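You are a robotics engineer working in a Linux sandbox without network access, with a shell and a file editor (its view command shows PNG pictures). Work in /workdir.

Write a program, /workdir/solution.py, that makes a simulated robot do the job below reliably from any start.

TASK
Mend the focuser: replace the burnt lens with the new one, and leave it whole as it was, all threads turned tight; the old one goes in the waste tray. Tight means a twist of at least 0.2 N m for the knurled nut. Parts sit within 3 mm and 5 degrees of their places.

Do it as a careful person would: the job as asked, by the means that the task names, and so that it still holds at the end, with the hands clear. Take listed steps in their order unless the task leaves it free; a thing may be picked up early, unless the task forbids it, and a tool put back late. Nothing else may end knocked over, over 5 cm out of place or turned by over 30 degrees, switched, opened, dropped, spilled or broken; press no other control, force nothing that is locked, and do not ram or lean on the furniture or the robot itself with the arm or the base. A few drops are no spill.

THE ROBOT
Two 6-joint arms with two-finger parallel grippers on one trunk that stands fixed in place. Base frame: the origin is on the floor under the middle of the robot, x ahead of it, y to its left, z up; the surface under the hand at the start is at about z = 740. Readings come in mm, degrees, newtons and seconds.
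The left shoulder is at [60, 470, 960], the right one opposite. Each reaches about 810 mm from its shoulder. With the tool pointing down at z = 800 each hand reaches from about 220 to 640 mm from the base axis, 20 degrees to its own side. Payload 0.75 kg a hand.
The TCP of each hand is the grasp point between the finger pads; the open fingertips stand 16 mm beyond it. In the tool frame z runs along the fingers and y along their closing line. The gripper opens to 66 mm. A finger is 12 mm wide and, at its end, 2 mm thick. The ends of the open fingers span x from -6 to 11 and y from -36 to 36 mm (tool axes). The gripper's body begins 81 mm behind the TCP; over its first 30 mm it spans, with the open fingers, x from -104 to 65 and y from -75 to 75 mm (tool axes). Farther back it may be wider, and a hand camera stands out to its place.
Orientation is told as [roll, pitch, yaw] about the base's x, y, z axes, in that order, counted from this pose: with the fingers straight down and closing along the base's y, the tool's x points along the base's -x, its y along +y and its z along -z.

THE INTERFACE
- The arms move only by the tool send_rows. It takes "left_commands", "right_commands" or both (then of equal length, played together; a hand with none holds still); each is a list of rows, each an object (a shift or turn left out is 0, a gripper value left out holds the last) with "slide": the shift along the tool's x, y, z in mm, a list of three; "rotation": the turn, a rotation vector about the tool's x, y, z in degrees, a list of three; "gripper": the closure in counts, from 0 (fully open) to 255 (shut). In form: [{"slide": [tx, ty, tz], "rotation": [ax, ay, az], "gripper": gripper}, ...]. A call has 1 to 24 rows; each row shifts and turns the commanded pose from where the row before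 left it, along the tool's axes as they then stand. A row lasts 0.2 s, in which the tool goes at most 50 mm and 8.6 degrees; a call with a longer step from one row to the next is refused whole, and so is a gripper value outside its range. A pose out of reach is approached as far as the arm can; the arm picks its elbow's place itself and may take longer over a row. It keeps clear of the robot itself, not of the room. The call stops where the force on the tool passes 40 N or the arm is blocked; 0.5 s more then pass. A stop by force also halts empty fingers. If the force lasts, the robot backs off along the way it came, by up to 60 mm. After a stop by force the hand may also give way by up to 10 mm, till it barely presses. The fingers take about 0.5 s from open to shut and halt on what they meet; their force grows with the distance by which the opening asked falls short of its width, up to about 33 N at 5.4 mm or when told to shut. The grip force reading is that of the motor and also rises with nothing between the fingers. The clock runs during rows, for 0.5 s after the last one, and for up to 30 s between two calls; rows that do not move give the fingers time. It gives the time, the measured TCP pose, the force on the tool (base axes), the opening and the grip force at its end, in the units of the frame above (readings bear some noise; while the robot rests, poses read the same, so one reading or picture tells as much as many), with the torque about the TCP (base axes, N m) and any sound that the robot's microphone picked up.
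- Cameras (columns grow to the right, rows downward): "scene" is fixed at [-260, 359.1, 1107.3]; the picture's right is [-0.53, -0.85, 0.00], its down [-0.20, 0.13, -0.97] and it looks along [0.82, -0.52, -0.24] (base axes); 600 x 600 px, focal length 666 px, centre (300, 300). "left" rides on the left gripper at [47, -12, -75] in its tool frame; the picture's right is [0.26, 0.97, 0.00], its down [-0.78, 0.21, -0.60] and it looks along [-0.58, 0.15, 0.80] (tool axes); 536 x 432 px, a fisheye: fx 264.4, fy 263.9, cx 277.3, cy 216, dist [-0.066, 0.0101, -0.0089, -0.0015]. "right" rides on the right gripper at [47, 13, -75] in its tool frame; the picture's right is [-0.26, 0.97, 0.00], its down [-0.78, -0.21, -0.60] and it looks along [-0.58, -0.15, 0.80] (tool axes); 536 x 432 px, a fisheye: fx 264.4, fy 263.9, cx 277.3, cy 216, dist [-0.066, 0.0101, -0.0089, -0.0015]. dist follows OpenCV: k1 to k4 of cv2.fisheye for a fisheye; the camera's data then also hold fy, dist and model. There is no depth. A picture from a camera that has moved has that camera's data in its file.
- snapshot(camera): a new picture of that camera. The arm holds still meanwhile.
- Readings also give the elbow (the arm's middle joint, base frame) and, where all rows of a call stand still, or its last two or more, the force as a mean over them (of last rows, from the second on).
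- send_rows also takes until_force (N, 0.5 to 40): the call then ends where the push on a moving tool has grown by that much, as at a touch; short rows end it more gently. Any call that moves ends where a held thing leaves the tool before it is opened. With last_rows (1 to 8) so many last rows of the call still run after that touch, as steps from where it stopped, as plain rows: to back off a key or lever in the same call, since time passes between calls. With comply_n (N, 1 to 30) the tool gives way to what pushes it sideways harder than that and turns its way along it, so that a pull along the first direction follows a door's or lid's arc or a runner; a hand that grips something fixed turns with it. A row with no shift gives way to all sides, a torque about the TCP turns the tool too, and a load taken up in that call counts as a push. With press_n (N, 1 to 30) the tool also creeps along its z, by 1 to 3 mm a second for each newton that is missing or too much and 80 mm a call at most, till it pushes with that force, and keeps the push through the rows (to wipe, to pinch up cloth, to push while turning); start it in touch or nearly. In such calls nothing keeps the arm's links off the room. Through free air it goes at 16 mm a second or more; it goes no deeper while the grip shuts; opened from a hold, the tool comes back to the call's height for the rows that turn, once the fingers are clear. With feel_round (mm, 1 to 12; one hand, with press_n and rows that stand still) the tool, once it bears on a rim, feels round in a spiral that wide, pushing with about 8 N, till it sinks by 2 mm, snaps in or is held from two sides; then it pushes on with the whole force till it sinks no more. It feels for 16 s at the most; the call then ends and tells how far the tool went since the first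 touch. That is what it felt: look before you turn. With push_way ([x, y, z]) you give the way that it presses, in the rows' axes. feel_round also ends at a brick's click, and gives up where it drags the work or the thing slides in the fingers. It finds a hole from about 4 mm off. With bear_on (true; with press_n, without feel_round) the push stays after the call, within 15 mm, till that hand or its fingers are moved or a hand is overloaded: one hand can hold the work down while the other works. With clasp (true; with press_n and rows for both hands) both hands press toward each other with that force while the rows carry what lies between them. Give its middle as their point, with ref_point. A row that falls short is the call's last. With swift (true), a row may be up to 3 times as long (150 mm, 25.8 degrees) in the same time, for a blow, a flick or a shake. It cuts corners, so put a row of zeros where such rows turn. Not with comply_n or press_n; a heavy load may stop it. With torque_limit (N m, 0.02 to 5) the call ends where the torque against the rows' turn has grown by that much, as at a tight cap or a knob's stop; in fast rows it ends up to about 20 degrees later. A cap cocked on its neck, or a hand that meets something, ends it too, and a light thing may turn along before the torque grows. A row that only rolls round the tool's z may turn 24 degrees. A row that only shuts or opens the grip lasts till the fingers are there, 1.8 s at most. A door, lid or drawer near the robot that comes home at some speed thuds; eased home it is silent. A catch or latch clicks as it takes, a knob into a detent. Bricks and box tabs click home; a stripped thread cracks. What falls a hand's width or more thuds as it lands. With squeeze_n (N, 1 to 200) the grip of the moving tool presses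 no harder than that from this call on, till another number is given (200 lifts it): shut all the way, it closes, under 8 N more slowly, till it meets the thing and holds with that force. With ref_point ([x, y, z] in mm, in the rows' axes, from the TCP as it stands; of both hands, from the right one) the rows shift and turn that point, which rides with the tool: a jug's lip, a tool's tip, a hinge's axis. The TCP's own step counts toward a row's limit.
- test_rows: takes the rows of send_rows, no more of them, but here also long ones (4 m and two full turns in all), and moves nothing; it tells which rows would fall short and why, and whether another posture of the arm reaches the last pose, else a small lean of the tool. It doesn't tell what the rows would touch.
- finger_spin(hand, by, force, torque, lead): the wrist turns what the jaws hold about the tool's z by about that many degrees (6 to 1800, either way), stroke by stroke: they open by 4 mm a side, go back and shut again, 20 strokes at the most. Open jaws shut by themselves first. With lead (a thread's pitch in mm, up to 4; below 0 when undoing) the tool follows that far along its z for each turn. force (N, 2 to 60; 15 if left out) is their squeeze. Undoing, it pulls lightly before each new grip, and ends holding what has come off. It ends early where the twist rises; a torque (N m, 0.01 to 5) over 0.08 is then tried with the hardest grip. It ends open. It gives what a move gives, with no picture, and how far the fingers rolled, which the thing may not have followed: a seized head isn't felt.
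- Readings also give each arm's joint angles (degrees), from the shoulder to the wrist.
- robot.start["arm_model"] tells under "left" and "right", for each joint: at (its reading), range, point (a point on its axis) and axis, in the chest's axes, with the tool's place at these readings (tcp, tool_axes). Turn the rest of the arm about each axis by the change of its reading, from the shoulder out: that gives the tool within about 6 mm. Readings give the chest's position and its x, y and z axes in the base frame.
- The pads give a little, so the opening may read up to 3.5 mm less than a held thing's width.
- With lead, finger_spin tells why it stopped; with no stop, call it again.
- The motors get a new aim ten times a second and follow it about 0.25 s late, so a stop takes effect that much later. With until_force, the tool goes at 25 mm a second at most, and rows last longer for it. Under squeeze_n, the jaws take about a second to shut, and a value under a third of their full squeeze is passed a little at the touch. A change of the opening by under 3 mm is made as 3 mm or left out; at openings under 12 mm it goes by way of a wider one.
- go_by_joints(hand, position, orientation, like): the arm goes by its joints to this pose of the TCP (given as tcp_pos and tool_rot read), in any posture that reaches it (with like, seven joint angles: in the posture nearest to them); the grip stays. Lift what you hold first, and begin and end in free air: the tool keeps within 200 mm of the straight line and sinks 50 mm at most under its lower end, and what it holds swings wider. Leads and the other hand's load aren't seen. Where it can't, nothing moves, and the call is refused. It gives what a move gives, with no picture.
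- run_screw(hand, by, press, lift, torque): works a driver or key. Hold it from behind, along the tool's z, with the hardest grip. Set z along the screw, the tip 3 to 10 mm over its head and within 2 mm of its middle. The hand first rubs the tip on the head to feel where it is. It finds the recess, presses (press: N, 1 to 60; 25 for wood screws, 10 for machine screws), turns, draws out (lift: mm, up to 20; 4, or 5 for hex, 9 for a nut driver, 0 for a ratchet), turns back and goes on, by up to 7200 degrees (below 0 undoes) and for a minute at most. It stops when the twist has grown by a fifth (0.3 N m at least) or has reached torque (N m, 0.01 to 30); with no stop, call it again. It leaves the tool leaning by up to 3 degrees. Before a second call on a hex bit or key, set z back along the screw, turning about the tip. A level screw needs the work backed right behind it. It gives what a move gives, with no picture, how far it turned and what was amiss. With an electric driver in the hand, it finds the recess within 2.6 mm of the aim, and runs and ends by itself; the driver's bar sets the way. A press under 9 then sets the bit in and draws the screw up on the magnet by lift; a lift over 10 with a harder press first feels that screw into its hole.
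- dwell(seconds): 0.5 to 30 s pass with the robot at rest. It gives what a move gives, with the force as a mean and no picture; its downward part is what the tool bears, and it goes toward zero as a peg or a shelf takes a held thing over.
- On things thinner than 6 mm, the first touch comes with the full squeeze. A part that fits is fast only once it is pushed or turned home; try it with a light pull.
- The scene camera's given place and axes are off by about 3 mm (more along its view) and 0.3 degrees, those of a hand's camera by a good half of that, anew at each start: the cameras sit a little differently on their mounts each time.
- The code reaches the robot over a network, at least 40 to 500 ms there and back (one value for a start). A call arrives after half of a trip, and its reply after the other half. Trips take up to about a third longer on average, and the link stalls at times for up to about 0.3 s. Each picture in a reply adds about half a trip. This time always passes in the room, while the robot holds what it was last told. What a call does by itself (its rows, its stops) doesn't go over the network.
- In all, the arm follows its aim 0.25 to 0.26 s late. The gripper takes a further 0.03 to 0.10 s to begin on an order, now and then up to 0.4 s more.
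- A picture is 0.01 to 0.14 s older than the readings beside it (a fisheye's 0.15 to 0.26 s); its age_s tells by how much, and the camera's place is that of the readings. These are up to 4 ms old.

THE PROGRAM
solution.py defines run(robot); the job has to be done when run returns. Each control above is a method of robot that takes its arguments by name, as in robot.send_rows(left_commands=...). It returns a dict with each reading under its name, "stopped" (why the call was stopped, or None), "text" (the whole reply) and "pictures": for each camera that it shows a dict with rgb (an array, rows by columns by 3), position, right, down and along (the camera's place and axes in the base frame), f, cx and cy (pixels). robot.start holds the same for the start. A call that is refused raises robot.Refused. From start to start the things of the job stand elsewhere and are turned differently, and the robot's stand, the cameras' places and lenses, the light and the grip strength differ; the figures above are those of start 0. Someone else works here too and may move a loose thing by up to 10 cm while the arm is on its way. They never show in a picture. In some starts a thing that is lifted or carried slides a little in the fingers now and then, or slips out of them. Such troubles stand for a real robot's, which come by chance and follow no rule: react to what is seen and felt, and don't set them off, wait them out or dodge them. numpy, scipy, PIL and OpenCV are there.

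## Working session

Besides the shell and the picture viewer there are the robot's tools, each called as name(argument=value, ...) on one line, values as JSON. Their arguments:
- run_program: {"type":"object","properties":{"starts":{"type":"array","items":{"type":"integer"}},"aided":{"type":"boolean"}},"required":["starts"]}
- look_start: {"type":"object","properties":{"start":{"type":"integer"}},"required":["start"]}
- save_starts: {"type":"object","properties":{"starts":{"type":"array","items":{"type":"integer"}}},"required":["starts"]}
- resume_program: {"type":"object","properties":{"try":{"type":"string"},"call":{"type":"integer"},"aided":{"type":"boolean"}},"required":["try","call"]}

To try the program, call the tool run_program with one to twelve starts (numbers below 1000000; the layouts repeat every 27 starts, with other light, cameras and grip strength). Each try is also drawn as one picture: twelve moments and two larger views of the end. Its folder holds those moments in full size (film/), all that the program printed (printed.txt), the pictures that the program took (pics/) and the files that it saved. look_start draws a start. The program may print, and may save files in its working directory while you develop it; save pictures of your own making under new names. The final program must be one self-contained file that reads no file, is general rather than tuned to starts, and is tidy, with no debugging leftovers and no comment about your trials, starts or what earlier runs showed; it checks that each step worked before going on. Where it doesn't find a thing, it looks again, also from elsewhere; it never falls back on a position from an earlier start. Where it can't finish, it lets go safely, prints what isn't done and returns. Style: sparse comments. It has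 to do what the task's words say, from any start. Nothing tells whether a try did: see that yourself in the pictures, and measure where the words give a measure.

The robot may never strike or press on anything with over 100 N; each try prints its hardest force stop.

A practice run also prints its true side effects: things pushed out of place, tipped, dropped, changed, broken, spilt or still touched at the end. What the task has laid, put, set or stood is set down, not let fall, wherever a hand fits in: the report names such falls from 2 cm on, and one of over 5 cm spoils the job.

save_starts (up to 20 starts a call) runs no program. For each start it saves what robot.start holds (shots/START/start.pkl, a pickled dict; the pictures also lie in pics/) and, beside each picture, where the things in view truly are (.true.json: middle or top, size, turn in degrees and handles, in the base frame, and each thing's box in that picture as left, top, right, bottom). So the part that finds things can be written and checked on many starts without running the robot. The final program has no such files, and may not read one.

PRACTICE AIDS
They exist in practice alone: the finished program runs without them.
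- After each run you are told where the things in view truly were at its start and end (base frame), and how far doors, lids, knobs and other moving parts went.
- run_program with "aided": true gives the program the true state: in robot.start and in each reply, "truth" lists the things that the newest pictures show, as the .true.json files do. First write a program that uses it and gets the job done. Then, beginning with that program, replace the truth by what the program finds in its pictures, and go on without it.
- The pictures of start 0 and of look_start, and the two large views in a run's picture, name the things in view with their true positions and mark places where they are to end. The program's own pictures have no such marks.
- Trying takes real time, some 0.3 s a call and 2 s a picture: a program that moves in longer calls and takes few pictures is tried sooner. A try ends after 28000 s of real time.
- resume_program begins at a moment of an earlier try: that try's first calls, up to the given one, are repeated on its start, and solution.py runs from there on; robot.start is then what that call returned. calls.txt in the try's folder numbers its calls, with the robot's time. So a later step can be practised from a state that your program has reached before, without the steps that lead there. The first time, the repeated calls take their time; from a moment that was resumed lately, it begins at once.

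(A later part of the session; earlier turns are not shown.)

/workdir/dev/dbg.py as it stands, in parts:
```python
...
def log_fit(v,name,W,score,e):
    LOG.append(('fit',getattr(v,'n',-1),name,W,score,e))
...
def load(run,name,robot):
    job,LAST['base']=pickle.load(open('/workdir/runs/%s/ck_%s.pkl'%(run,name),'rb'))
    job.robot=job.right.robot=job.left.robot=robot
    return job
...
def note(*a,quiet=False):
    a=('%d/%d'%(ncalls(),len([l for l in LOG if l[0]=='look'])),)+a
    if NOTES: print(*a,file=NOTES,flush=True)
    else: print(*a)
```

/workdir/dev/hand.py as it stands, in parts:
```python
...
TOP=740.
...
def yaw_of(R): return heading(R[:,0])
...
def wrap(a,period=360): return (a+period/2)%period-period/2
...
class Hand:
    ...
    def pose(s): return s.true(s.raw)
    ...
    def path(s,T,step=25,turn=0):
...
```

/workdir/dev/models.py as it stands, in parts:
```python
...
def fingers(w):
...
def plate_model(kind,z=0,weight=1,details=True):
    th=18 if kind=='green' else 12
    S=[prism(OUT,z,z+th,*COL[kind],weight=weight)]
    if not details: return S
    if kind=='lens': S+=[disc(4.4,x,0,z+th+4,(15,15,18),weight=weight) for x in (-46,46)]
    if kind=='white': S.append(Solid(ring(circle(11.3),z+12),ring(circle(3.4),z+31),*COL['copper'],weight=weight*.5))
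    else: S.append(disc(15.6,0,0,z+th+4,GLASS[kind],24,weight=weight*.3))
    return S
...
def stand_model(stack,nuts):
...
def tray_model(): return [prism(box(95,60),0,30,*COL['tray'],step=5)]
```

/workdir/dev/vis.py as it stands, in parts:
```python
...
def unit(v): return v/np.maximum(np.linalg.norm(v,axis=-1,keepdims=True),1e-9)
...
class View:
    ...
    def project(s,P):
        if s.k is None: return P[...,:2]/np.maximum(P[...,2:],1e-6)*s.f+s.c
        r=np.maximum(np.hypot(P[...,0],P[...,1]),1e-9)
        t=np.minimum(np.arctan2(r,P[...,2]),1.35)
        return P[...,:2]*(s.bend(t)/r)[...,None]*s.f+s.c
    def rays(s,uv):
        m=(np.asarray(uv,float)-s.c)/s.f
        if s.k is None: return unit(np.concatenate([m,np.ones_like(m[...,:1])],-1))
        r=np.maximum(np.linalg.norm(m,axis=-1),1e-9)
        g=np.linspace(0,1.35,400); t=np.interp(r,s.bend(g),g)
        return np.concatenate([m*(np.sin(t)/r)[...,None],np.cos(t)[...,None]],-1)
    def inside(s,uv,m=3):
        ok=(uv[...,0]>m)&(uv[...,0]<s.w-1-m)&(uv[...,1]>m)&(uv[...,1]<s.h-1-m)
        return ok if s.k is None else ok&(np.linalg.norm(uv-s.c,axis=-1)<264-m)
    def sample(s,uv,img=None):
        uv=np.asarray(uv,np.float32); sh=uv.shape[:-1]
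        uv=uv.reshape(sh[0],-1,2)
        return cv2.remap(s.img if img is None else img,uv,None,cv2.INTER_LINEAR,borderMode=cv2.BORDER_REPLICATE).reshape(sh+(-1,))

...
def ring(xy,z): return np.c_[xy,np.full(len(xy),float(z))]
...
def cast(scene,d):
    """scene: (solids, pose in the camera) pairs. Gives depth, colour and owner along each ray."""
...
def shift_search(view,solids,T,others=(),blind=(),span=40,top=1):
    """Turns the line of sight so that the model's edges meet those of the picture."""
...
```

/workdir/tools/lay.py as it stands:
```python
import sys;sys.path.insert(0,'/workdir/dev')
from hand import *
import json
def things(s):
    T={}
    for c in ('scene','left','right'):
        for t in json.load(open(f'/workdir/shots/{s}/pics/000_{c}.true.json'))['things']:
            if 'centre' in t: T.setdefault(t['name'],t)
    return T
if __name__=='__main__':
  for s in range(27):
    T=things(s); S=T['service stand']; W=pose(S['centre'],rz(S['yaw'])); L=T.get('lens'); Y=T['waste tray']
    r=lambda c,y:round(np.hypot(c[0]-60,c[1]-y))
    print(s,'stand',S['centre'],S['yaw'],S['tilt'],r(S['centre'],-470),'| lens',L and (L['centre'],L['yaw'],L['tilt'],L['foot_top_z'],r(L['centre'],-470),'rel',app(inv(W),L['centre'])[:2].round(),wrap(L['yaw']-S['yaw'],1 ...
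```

View /workdir/tmp/a.png

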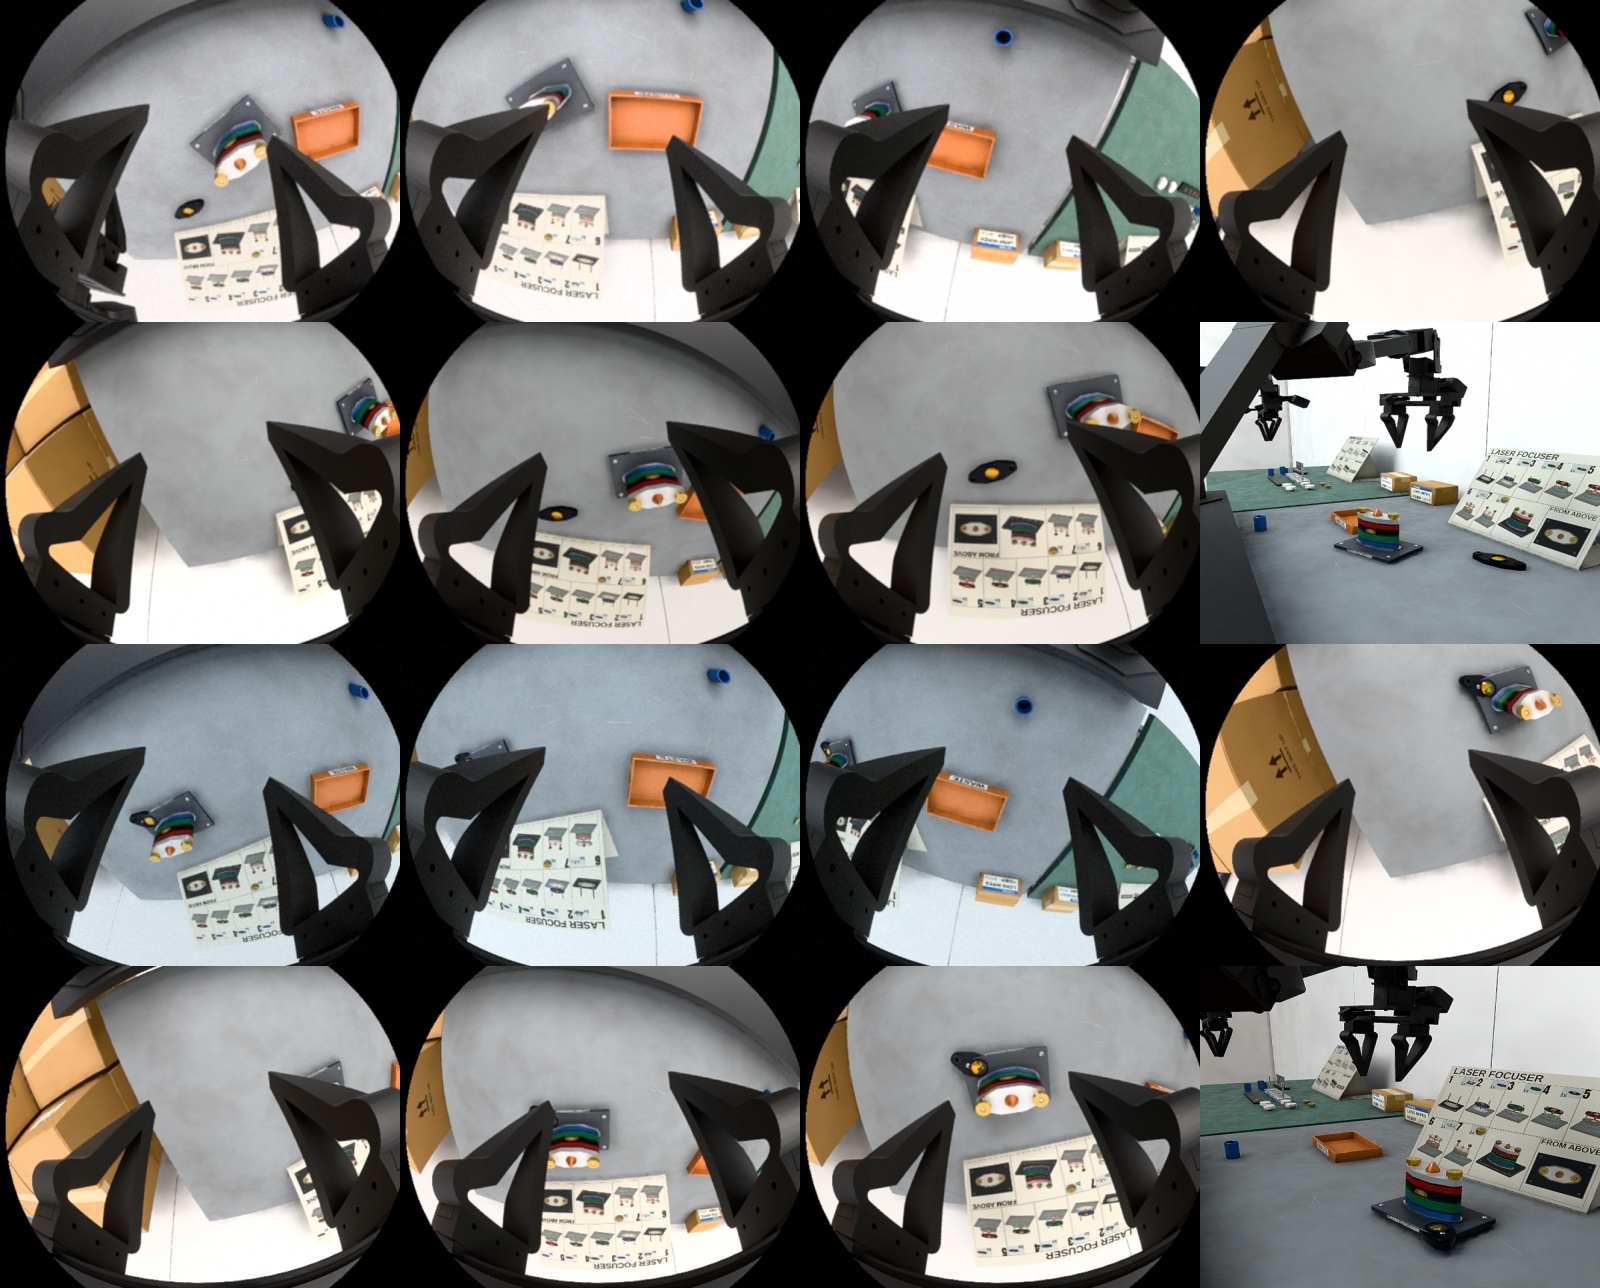

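```bash
cd /workdir; cat > dev/seek.py <<'EOF'
from hand import *
from itertools import product
OPPONENT=np.array([[.33,1.,.5],[.33,-1,.5],[.33,0,-1]])
CELL=5.
CELLS=np.stack(np.meshgrid(np.arange(150,820,CELL),np.arange(-680,560,CELL),indexing='ij'),-1)

def locate(v,solids,W,sig,span=0,others=(),top=1,hidden=(),name=''):
    """Fits a thing in a view, beginning at the pose W. Gives its pose and the share of its edges found."""
    C=inv(v.T); T0=C@W; others=[(S,C@P) for S,P in others]; blind=v.blind+[(S,C@P) for S,P in hidden]
    starts=shift_search(v,solids,T0,others,blind,span,top) if span else [T0]
    if span: starts=[pose(T[:3,3],T0[:3,:3]) if sig[3]<.03 else T for T in starts]
    T,score,e=max((fit(v,solids,T,others,blind,(T0,sig),(10,6,4,3,2.5) if span>15 else (6,4,3,2.5)) for T in starts),key=lambda r:r[1])
    log_fit(v,name,v.T@T,score,e); W1=v.T@T; note('    see',name,round(score,2),W1[:3,3],round(yaw_of(W1),1),'tilt',np.degrees(W1[:2,2]),'moved',W1[:3,3]-W[:3,3])  #dbg
    return v.T@T,score

class Sight:
    """A view in opponent colours, balanced on the table, with what hides the table left out."""
    def __init__(s,v,hidden=()):
        s.v=v; s.C=inv(v.T)
        uv=np.stack(np.meshgrid(np.arange(1.5,v.w,4),np.arange(1.5,v.h,4)),-1)
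        d=v.rays(uv.reshape(-1,2)); size=uv.shape[:2]
        hit=cast(v.blind+[(S,s.C@P) for S,P in hidden],d)[2]>=0
        clear=cv2.erode((v.inside(uv,0)&~hit.reshape(size)).astype(np.uint8),np.ones((3,3)))
        d=d@v.T[:3,:3].T; P=v.T[:3,3]+d*((TOP-v.T[2,3])/np.minimum(d[:,2],-.01))[:,None]
        colours=v.sample(uv).reshape(-1,3)
        table=(clear.ravel()>0)&(P[:,0]>230)&(P[:,0]<650)&(np.abs(P[:,1])<450)&(np.ptp(colours,axis=1)<.25*colours.max(1))
        s.gain=TABLE/np.median(colours[table],axis=0) if table.sum()>100 else np.ones(3)
        img=(cv2.GaussianBlur(v.img,(0,0),1.2)*s.gain)@OPPONENT
        s.img=np.dstack([img,cv2.resize(clear,(v.w,v.h),interpolation=cv2.INTER_NEAREST)]).astype(np.float32)
    def at(s,P):
        uv=s.v.project(app(s.C,P)); I=s.v.sample(uv,s.img); I[...,3]*=s.v.inside(uv)
        return I
    def bare(s,P):
        """Which of the points are in sight, and which of those look like the table."""
        I=s.at(P); off=I[...,:3]-TABLE@OPPONENT; seen=I[...,3]>.9
        return seen,seen&(np.hypot(off[...,1],off[...,2])<11)&(off[...,0]>-62)&(off[...,0]<36)
    def pattern(s,solids,W,n=26):
        """Points on a thing and on the table round it, with the colours they should have."""
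        P=app(W,np.vstack([so.P for so in solids])); eye=s.v.T[:3,3]; mid=(P.min(0)+P.max(0))/2
        ahead=unit(mid-eye); a=unit(np.cross(ahead,W[:3,0]+.01)); b=np.cross(ahead,a)
        Q=(P-eye)@np.array([a,b]).T/((P-eye)@ahead)[:,None]; pad=.14*np.ptp(Q,axis=0).max()
        g=np.meshgrid(*np.linspace(Q.min(0)-pad,Q.max(0)+pad,n).T)
        d=unit(ahead+g[0][...,None]*a+g[1][...,None]*b).reshape(-1,3)
        depth,col,who=cast([(solids,pose(-eye)@W)],d)
        keep=cv2.dilate((who>=0).reshape(n,n).astype(np.uint8),np.ones((5,5))).ravel()>0
        depth=np.where(who<0,(TOP-eye[2])/np.minimum(d[:,2],-.05),depth)
        return (eye+d*depth[:,None])[keep],(col@OPPONENT)[keep]
    def likeness(s,solids,W,shifts=np.zeros((1,3))):
        """Correlation of a thing's colours with the picture, and the share of it in sight."""
        P,col=s.pattern(solids,W); I=s.at(P+shifts[:,None]); w=I[...,3:]; n=w.sum(1,keepdims=True)+1e-6
        a=I[...,:3]-(I[...,:3]*w).sum(1,keepdims=True)/n; b=col-(col*w).sum(1,keepdims=True)/n
        aa,ab,bb=[(w*x*y).sum((1,2)) for x,y in ((a,a),(a,b),(b,b))]
        return ab/np.sqrt((np.maximum(aa,.25*bb)+1)*(bb+1)),n.ravel()/len(P)
    def search(s,solids,places,turns=range(0,180,15),lie=np.eye(4),core=None,least=.55,count=3):
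        """The likeliest poses of a thing that lies on the table at one of the places."""
        places=ring(places,TOP); found=[]
        if core is not None:
            seen,bare=s.bare((places+[0,0,core])[:,None]); places=places[(seen&~bare).ravel()]
        tiles=np.floor(places[:,:2]/90)@[1,100]
        for tile in np.unique(tiles):
            P=places[tiles==tile]; mid=P.mean(0)
            for turn in turns:
                like,share=s.likeness(solids,pose(mid,rz(turn))@lie,P-mid); like=like*np.minimum(share/least,1); i=like.argmax()
                found.append((like[i],pose(P[i],rz(turn))@lie))
        best=[]
        for like,W in sorted(found,key=lambda f:-f[0]):
            if len(best)<count and all(gap(W,B)>25 or abs(wrap(yaw_of(W)-yaw_of(B),180))>25 for _,B in best): best.append((like,W))
        return best
def gap(A,B): return np.linalg.norm(A[:2,3]-B[:2,3])
def area(x0,x1,y0,y1,step=6): return np.array(list(product(np.arange(x0,x1,step),np.arange(y0,y1,step))),float)
EOF
cat > tools/det.py <<'EOF'
import sys;sys.path[:0]=['/workdir/dev','/workdir/tools']
from seek import *
import seek,glob
from lay import things
seek.note=lambda *a,**k:0
def views(r):
    L=pickle.load(open(r+'/log.pkl','rb')); out=[]
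    for l in L:
        if l[0]=='look':
            v=View(l[3]); m=l[4]; v.T=m['raw']@m['mount']; v.blind=[(fingers(m['width']),inv(m['mount']))]; out.append(v)
    return out
if __name__=='__main__':
  what=sys.argv[1]
  for r in sorted(glob.glob('runs/029*')+glob.glob('runs/030*'))[int(sys.argv[2]):int(sys.argv[3])]:
    n=int(r.split('start')[1]); T=things(n%27); t0=time.time(); out=[]
    S,name,core,step,idx={'stand':(stand_model(['blue','green','burnt','red','white'],{-1:0,1:0}),'service stand',60,8,(0,3,5,6)),'lens':(plate_model('lens'),'lens',14,5,(3,4,5,6)),'tray':(tray_model(),'waste tray',15,10,(0,1,2))}[what]
    V=views(r)
    for i in idx:
        v=V[i]; si=Sight(v); res=[]
        for like,W in si.search(S,area(240,740,-520,420,step),core=core,count=2):
            W2,sc=locate(v,S,W,[15,15,15,.1,.1,.15] if what!='lens' else [10,10,3,.03,.03,.15],8)
            l2,sh=si.likeness(S,W2); res.append('%s%.2f/%.2f/%.2f'%('*' if np.linalg.norm(W2[:2,3]-T[name]['centre'][:2])<50 and abs(wrap(yaw_of(W2)-T[name]['yaw'],180))<10 else ' ',like,l2[0],sc))
        out.append(' '.join(res))
    print(n%27,' | '.join(out),round(time.time()-t0))
EOF
export OMP_NUM_THREADS=1; (python3 tools/det.py stand 0 10 > tmp/d1 2>&1 & python3 tools/det.py stand 10 21 > tmp/d2 2>&1; wait); cat tmp/d1 tmp/d2
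```

```text
0 *0.81/0.88/0.86  0.72/0.70/0.36 | *0.68/0.73/0.84  0.48/0.40/0.25 |  0.69/0.60/0.37 *0.62/0.74/0.88 | *0.72/0.81/0.87  0.56/0.49/0.18 7
1 *0.78/0.86/0.85  0.62/0.54/0.26 | *0.51/0.74/0.89  0.38/0.39/0.15 | *0.68/0.80/0.88  0.50/0.52/0.14 | *0.72/0.86/0.87  0.50/0.44/0.19 7
2 *0.79/0.85/0.91  0.63/0.60/0.16 |  0.57/0.50/0.36  0.46/0.45/0.03 | *0.80/0.88/0.90  0.64/0.62/0.24 | *0.69/0.87/0.83  0.47/0.40/0.12 5
3 *0.68/0.76/0.46  0.55/0.49/0.24 | *0.73/0.75/0.50  0.59/0.61/0.23 | *0.71/0.76/0.55  0.52/0.51/0.27 | *0.77/0.78/0.44  0.43/0.27/0.18 7
4 *0.81/0.86/0.85 *0.66/0.71/0.27 | *0.83/0.80/0.75  0.61/0.46/0.25 | *0.78/0.87/0.92  0.58/0.61/0.22 | *0.73/0.85/0.89  0.44/0.31/0.15 7
5 *0.78/0.81/0.86  0.60/0.58/0.28 | *0.68/0.75/0.82  0.52/0.54/0.22 | *0.85/0.87/0.87  0.64/0.62/0.22 | *0.74/0.81/0.87  0.52/0.47/0.18 6
6 *0.80/0.84/0.82  0.68/0.72/0.24 | *0.83/0.86/0.82  0.57/0.57/0.20 | *0.80/0.85/0.84  0.63/0.67/0.23 | *0.72/0.88/0.86  0.55/0.56/0.16 7
7 *0.71/0.73/0.86  0.61/0.58/0.37 | *0.73/0.83/0.78  0.58/0.56/0.25 | *0.42/0.84/0.99  0.40/0.45/0.17 | *0.74/0.80/0.83  0.42/0.24/0.08 5
8 *0.83/0.87/0.86  0.64/0.68/0.23 |  0.41/0.34/0.07  0.41/0.43/0.01 | *0.78/0.83/0.85  0.60/0.55/0.21 | *0.77/0.82/0.80  0.56/0.52/0.21 5
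9 *0.77/0.85/0.87  0.59/0.62/0.23 |  0.55/0.63/0.24  0.45/0.38/0.03 | *0.75/0.78/0.86  0.48/0.46/0.21 | *0.63/0.77/0.77  0.41/0.43/0.16 8
10 *0.75/0.79/0.87  0.71/0.70/0.34 | *0.69/0.75/0.52  0.49/0.38/0.10 | *0.82/0.88/0.87  0.68/0.65/0.28 | *0.78/0.85/0.83  0.59/0.52/0.15 8
11 *0.80/0.85/0.89  0.60/0.59/0.18 | *0.82/0.86/0.83  0.61/0.59/0.25 | *0.81/0.89/0.88  0.59/0.53/0.19 | *0.74/0.85/0.85  0.44/0.44/0.12 5
13 *0.77/0.83/0.89  0.60/0.64/0.20 | *0.72/0.80/0.83  0.57/0.49/0.17 | *0.75/0.84/0.88  0.58/0.57/0.29 | *0.65/0.81/0.80  0.45/0.45/0.14 6
15  0.63/0.73/0.38  0.59/0.57/0.20 | *0.70/0.74/0.92  0.39/0.37/0.19 | *0.83/0.90/0.87  0.63/0.56/0.19 | *0.74/0.77/0.83  0.46/0.38/0.18 5
16 *0.74/0.76/0.85  0.54/0.55/0.20 |  0.50/0.34/0.33  0.49/0.37/0.29 | *0.69/0.83/0.82  0.50/0.46/0.20 | *0.60/0.73/0.57  0.38/0.34/0.20 6
17 *0.76/0.77/0.87  0.57/0.53/0.18 | *0.68/0.78/0.84  0.56/0.54/0.18 |  0.50/0.47/0.23  0.43/0.40/0.16 | *0.68/0.79/0.87  0.49/0.44/0.19 5
18 *0.82/0.87/0.86  0.54/0.54/0.16 |  0.29/0.32/0.11  0.23/0.22/0.09 | *0.76/0.86/0.86  0.67/0.72/0.25 | *0.82/0.87/0.82  0.53/0.49/0.23 8
21 *0.82/0.87/0.87  0.64/0.63/0.35 | *0.64/0.72/0.77  0.49/0.47/0.15 |  0.41/0.39/0.16  0.39/0.25/0.12 | *0.70/0.78/0.78  0.53/0.51/0.18 7
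24 *0.80/0.89/0.87  0.50/0.52/0.16 |  0.27/0.18/0.22  0.24/0.23/0.17 | *0.76/0.88/0.88  0.53/0.42/0.16 | *0.70/0.80/0.76  0.57/0.52/0.23 7
25 *0.82/0.85/0.84  0.57/0.55/0.26 |  0.31/0.25/0.16  0.29/0.30/0.21 | *0.77/0.87/0.87  0.57/0.54/0.14 | *0.69/0.76/0.89  0.38/0.33/0.26 6
26 *0.52/0.64/0.40  0.49/0.47/0.26 |  0.34/0.19/0.15  0.31/0.28/0.05 | *0.73/0.80/0.87  0.45/0.48/0.11 | *0.73/0.78/0.87  0.41/0.42/0.18 6
```

```bash
cd /workdir; export OMP_NUM_THREADS=1; for w in lens tray; do (python3 tools/det.py $w 0 10 > tmp/d1 2>&1 & python3 tools/det.py $w 10 21 > tmp/d2 2>&1; wait); cat tmp/d1 tmp/d2; done
```

```text
0  0.53/0.50/0.31 *0.51/0.54/0.64 | *0.60/0.62/0.50  0.41/0.42/0.23 | *0.50/0.57/0.45  0.44/0.33/0.29 | *0.54/0.54/0.43  0.36/0.15/0.16 8
1  0.38/0.33/0.20  0.38/0.22/0.30 |  0.42/0.42/0.32  0.33/0.31/0.17 |  0.40/0.49/0.31  0.37/0.50/0.28 |  0.43/0.43/0.29  0.43/0.41/0.25 9
2 *0.83/0.91/0.77  0.64/0.51/0.26 | *0.86/0.88/0.89  0.62/0.56/0.35 | *0.58/0.82/0.75  0.47/0.58/0.25 | *0.83/0.81/0.69  0.59/0.54/0.31 5
3 *0.73/0.75/0.68  0.54/0.49/0.17 |  0.44/0.36/0.26  0.42/0.39/0.18 | *0.75/0.77/0.45  0.57/0.26/0.46 | *0.78/0.76/0.51  0.62/0.24/0.34 7
4 *0.77/0.69/0.55  0.63/0.60/0.30 | *0.83/0.88/0.73  0.62/0.58/0.20 | *0.84/0.86/0.84  0.59/0.64/0.29 | *0.85/0.88/0.82  0.61/0.45/0.36 7
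5  0.59/0.56/0.35  0.54/0.40/0.19 |  0.12/0.29/0.26  0.12/0.14/0.05 |  0.45/0.41/0.28  0.45/0.45/0.44 | *0.62/0.62/0.45  0.56/0.46/0.15 4
6 *0.86/0.87/0.94  0.58/0.58/0.27 | *0.87/0.89/0.88  0.56/0.48/0.17 | *0.86/0.87/0.88  0.56/0.38/0.22 | *0.88/0.88/0.84  0.58/0.51/0.24 7
7 *0.86/0.87/0.71  0.61/0.36/0.20 | *0.82/0.86/0.90  0.59/0.42/0.35 |  0.30/0.27/0.12  0.29/0.24/0.10 | *0.61/0.84/0.76  0.44/0.45/0.23 5
8 *0.84/0.86/0.75  0.64/0.45/0.25 |  0.47/0.46/0.43  0.40/0.36/0.28 | *0.85/0.87/0.90 *0.69/0.86/0.89 | *0.83/0.88/0.85  0.63/0.55/0.20 4
9  0.36/0.32/0.14  0.35/0.34/0.22 | *0.80/0.75/0.44  0.57/0.58/0.25 | *0.77/0.80/0.53  0.61/0.60/0.22 | *0.76/0.78/0.52  0.58/0.60/0.31 9
10 *0.79/0.81/0.56  0.65/0.61/0.17 | *0.85/0.87/0.70  0.59/0.48/0.15 |  0.85/0.87/0.80 *0.61/0.87/0.73 | *0.84/0.87/0.76  0.68/0.64/0.16 12
11 *0.82/0.90/0.84  0.61/0.55/0.18 | *0.85/0.89/0.89 *0.63/0.90/0.89 |  0.40/0.34/0.16  0.40/0.33/0.14 | *0.49/0.78/0.55  0.45/0.43/0.10 6
13  0.40/0.17/0.03  0.37/0.35/0.13 | *0.82/0.84/0.79  0.55/0.29/0.30 | *0.81/0.86/0.69  0.59/0.40/0.23 | *0.77/0.80/0.74  0.57/0.59/0.16 6
15 *0.74/0.75/0.58  0.58/0.52/0.22 |  0.43/0.38/0.16  0.42/0.24/0.14 |  0.43/0.38/0.42  0.41/0.21/0.09 |  0.47/0.46/0.22  0.36/0.31/0.11 8
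16 *0.74/0.74/0.66  0.54/0.46/0.19 |  0.45/0.42/0.40  0.37/0.31/0.44 |  0.38/0.36/0.12  0.38/0.02/0.15 | *0.65/0.65/0.58  0.49/0.47/0.28 7
17  0.60/0.58/0.19  0.57/0.56/0.15 |  0.35/0.38/0.38  0.35/0.48/0.24 |  0.40/0.31/0.14  0.38/0.30/0.12 |  0.51/0.46/0.31  0.50/0.38/0.39 5
18 *0.84/0.90/0.75  0.57/0.47/0.23 | *0.85/0.89/0.90 *0.60/0.89/0.89 |  0.79/0.64/0.52  0.57/0.54/0.46 | *0.83/0.70/0.59  0.56/0.33/0.21 7
21 *0.71/0.70/0.59  0.61/0.48/0.26 | *0.80/0.81/0.65  0.67/0.60/0.28 | *0.72/0.74/0.55  0.57/0.33/0.20 | *0.72/0.75/0.51  0.58/0.29/0.27 9
24 *0.84/0.90/0.74  0.63/0.41/0.27 | *0.88/0.88/0.89  0.59/0.51/0.21 | *0.80/0.87/0.82  0.60/0.36/0.44 | *0.85/0.81/0.60  0.59/0.42/0.15 7
25 *0.76/0.72/0.41  0.62/0.34/0.29 | *0.58/0.52/0.41  0.56/0.54/0.22 |  0.35/0.32/0.13  0.33/0.36/0.16 | *0.66/0.67/0.58  0.53/0.38/0.18 6
26 *0.76/0.79/0.70  0.56/0.56/0.17 | *0.49/0.71/0.83  0.41/0.30/0.25 |  0.73/0.65/0.31 *0.63/0.60/0.64 | *0.80/0.82/0.79  0.62/0.55/0.29 6
0 *0.83/0.85/0.87  0.59/0.58/0.15 | *0.74/0.76/0.87  0.54/0.48/0.35 | *0.79/0.81/0.93  0.63/0.62/0.24 2
1 *0.82/0.85/0.84  0.59/0.59/0.14 | *0.77/0.75/0.78  0.60/0.60/0.15 |  0.54/0.70/0.87  0.49/0.63/0.28 2
2 *0.71/0.79/0.51  0.62/0.69/0.53 | *0.82/0.80/0.73  0.60/0.60/0.15 |  0.22/0.23/0.01  0.20/0.20/0.03 2
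3 *0.62/0.86/0.85  0.53/0.64/0.30 | *0.82/0.86/0.81  0.69/0.68/0.40 |  0.02/0.03/0.00  -0.01/-0.01/0.00 2
4  0.72/0.66/0.44  0.63/0.70/0.32 | *0.80/0.80/0.57  0.58/0.61/0.18 |  0.40/0.38/0.09  0.38/0.37/0.07 2
5 *0.73/0.76/0.53  0.64/0.62/0.40 | *0.57/0.79/0.48  0.55/0.52/0.52 | *0.78/0.75/0.54 *0.65/0.77/0.69 2
6 *0.81/0.84/0.62  0.64/0.65/0.13 | *0.85/0.81/0.74  0.56/0.62/0.10 |  0.11/0.11/0.22  0.09/0.01/0.08 2
7  0.77/0.82/0.46  0.62/0.65/0.21 |  0.80/0.80/0.37  0.55/0.60/0.19 |  0.16/0.14/0.01  0.16/0.17/0.03 1
8 *0.78/0.79/0.72  0.59/0.58/0.25 | *0.84/0.77/0.77  0.57/0.59/0.15 | *0.86/0.81/0.67  0.66/0.67/0.16 2
9 *0.83/0.84/0.86  0.65/0.71/0.18 | *0.78/0.86/0.83  0.57/0.58/0.11 |  0.43/0.47/0.47  0.42/0.63/0.15 2
10 *0.64/0.83/0.77  0.59/0.72/0.41 | *0.83/0.84/0.73  0.59/0.62/0.17 |  0.06/0.05/0.03  0.06/0.06/0.00 2
11  0.71/0.76/0.56  0.62/0.71/0.26 | *0.85/0.81/0.74  0.60/0.61/0.12 |  0.46/0.50/0.08  0.45/0.57/0.58 1
13 *0.86/0.83/0.69  0.64/0.65/0.14 | *0.86/0.80/0.78  0.54/0.54/0.07 | *0.53/0.63/0.21  0.48/0.61/0.15 2
15 *0.80/0.76/0.52  0.61/0.60/0.20 |  0.66/0.63/0.45 *0.62/0.84/0.43 |  -0.04/-0.04/0.03  -0.04/-0.05/0.00 1
16 *0.82/0.88/0.86  0.70/0.70/0.65 | *0.79/0.85/0.70  0.64/0.68/0.24 |  0.12/0.20/0.02  0.11/0.13/0.03 2
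17 *0.81/0.84/0.56  0.66/0.70/0.14 | *0.83/0.82/0.58  0.60/0.60/0.11 |  0.37/0.42/0.06  0.34/0.33/0.02 2
18 *0.76/0.78/0.68  0.57/0.50/0.51 | *0.86/0.81/0.61  0.57/0.58/0.15 | *0.86/0.80/0.71  0.66/0.68/0.18 3
21 *0.82/0.87/0.91  0.59/0.58/0.13 |  0.59/0.68/0.48  0.54/0.69/0.12 |  0.01/0.02/0.00  0.00/0.00/0.02 2
24 *0.84/0.78/0.52  0.63/0.51/0.51 | *0.82/0.72/0.67  0.63/0.63/0.16 |  0.64/0.64/0.44  0.62/0.53/0.14 3
25 *0.81/0.81/0.79  0.59/0.63/0.18 | *0.80/0.84/0.85  0.57/0.60/0.16 |  0.51/0.50/0.09 *0.51/0.82/0.33 2
26 *0.83/0.88/0.91  0.62/0.60/0.23 | *0.80/0.87/0.85  0.58/0.56/0.14 |  0.41/0.48/0.10 *0.40/0.37/0.17 2
```

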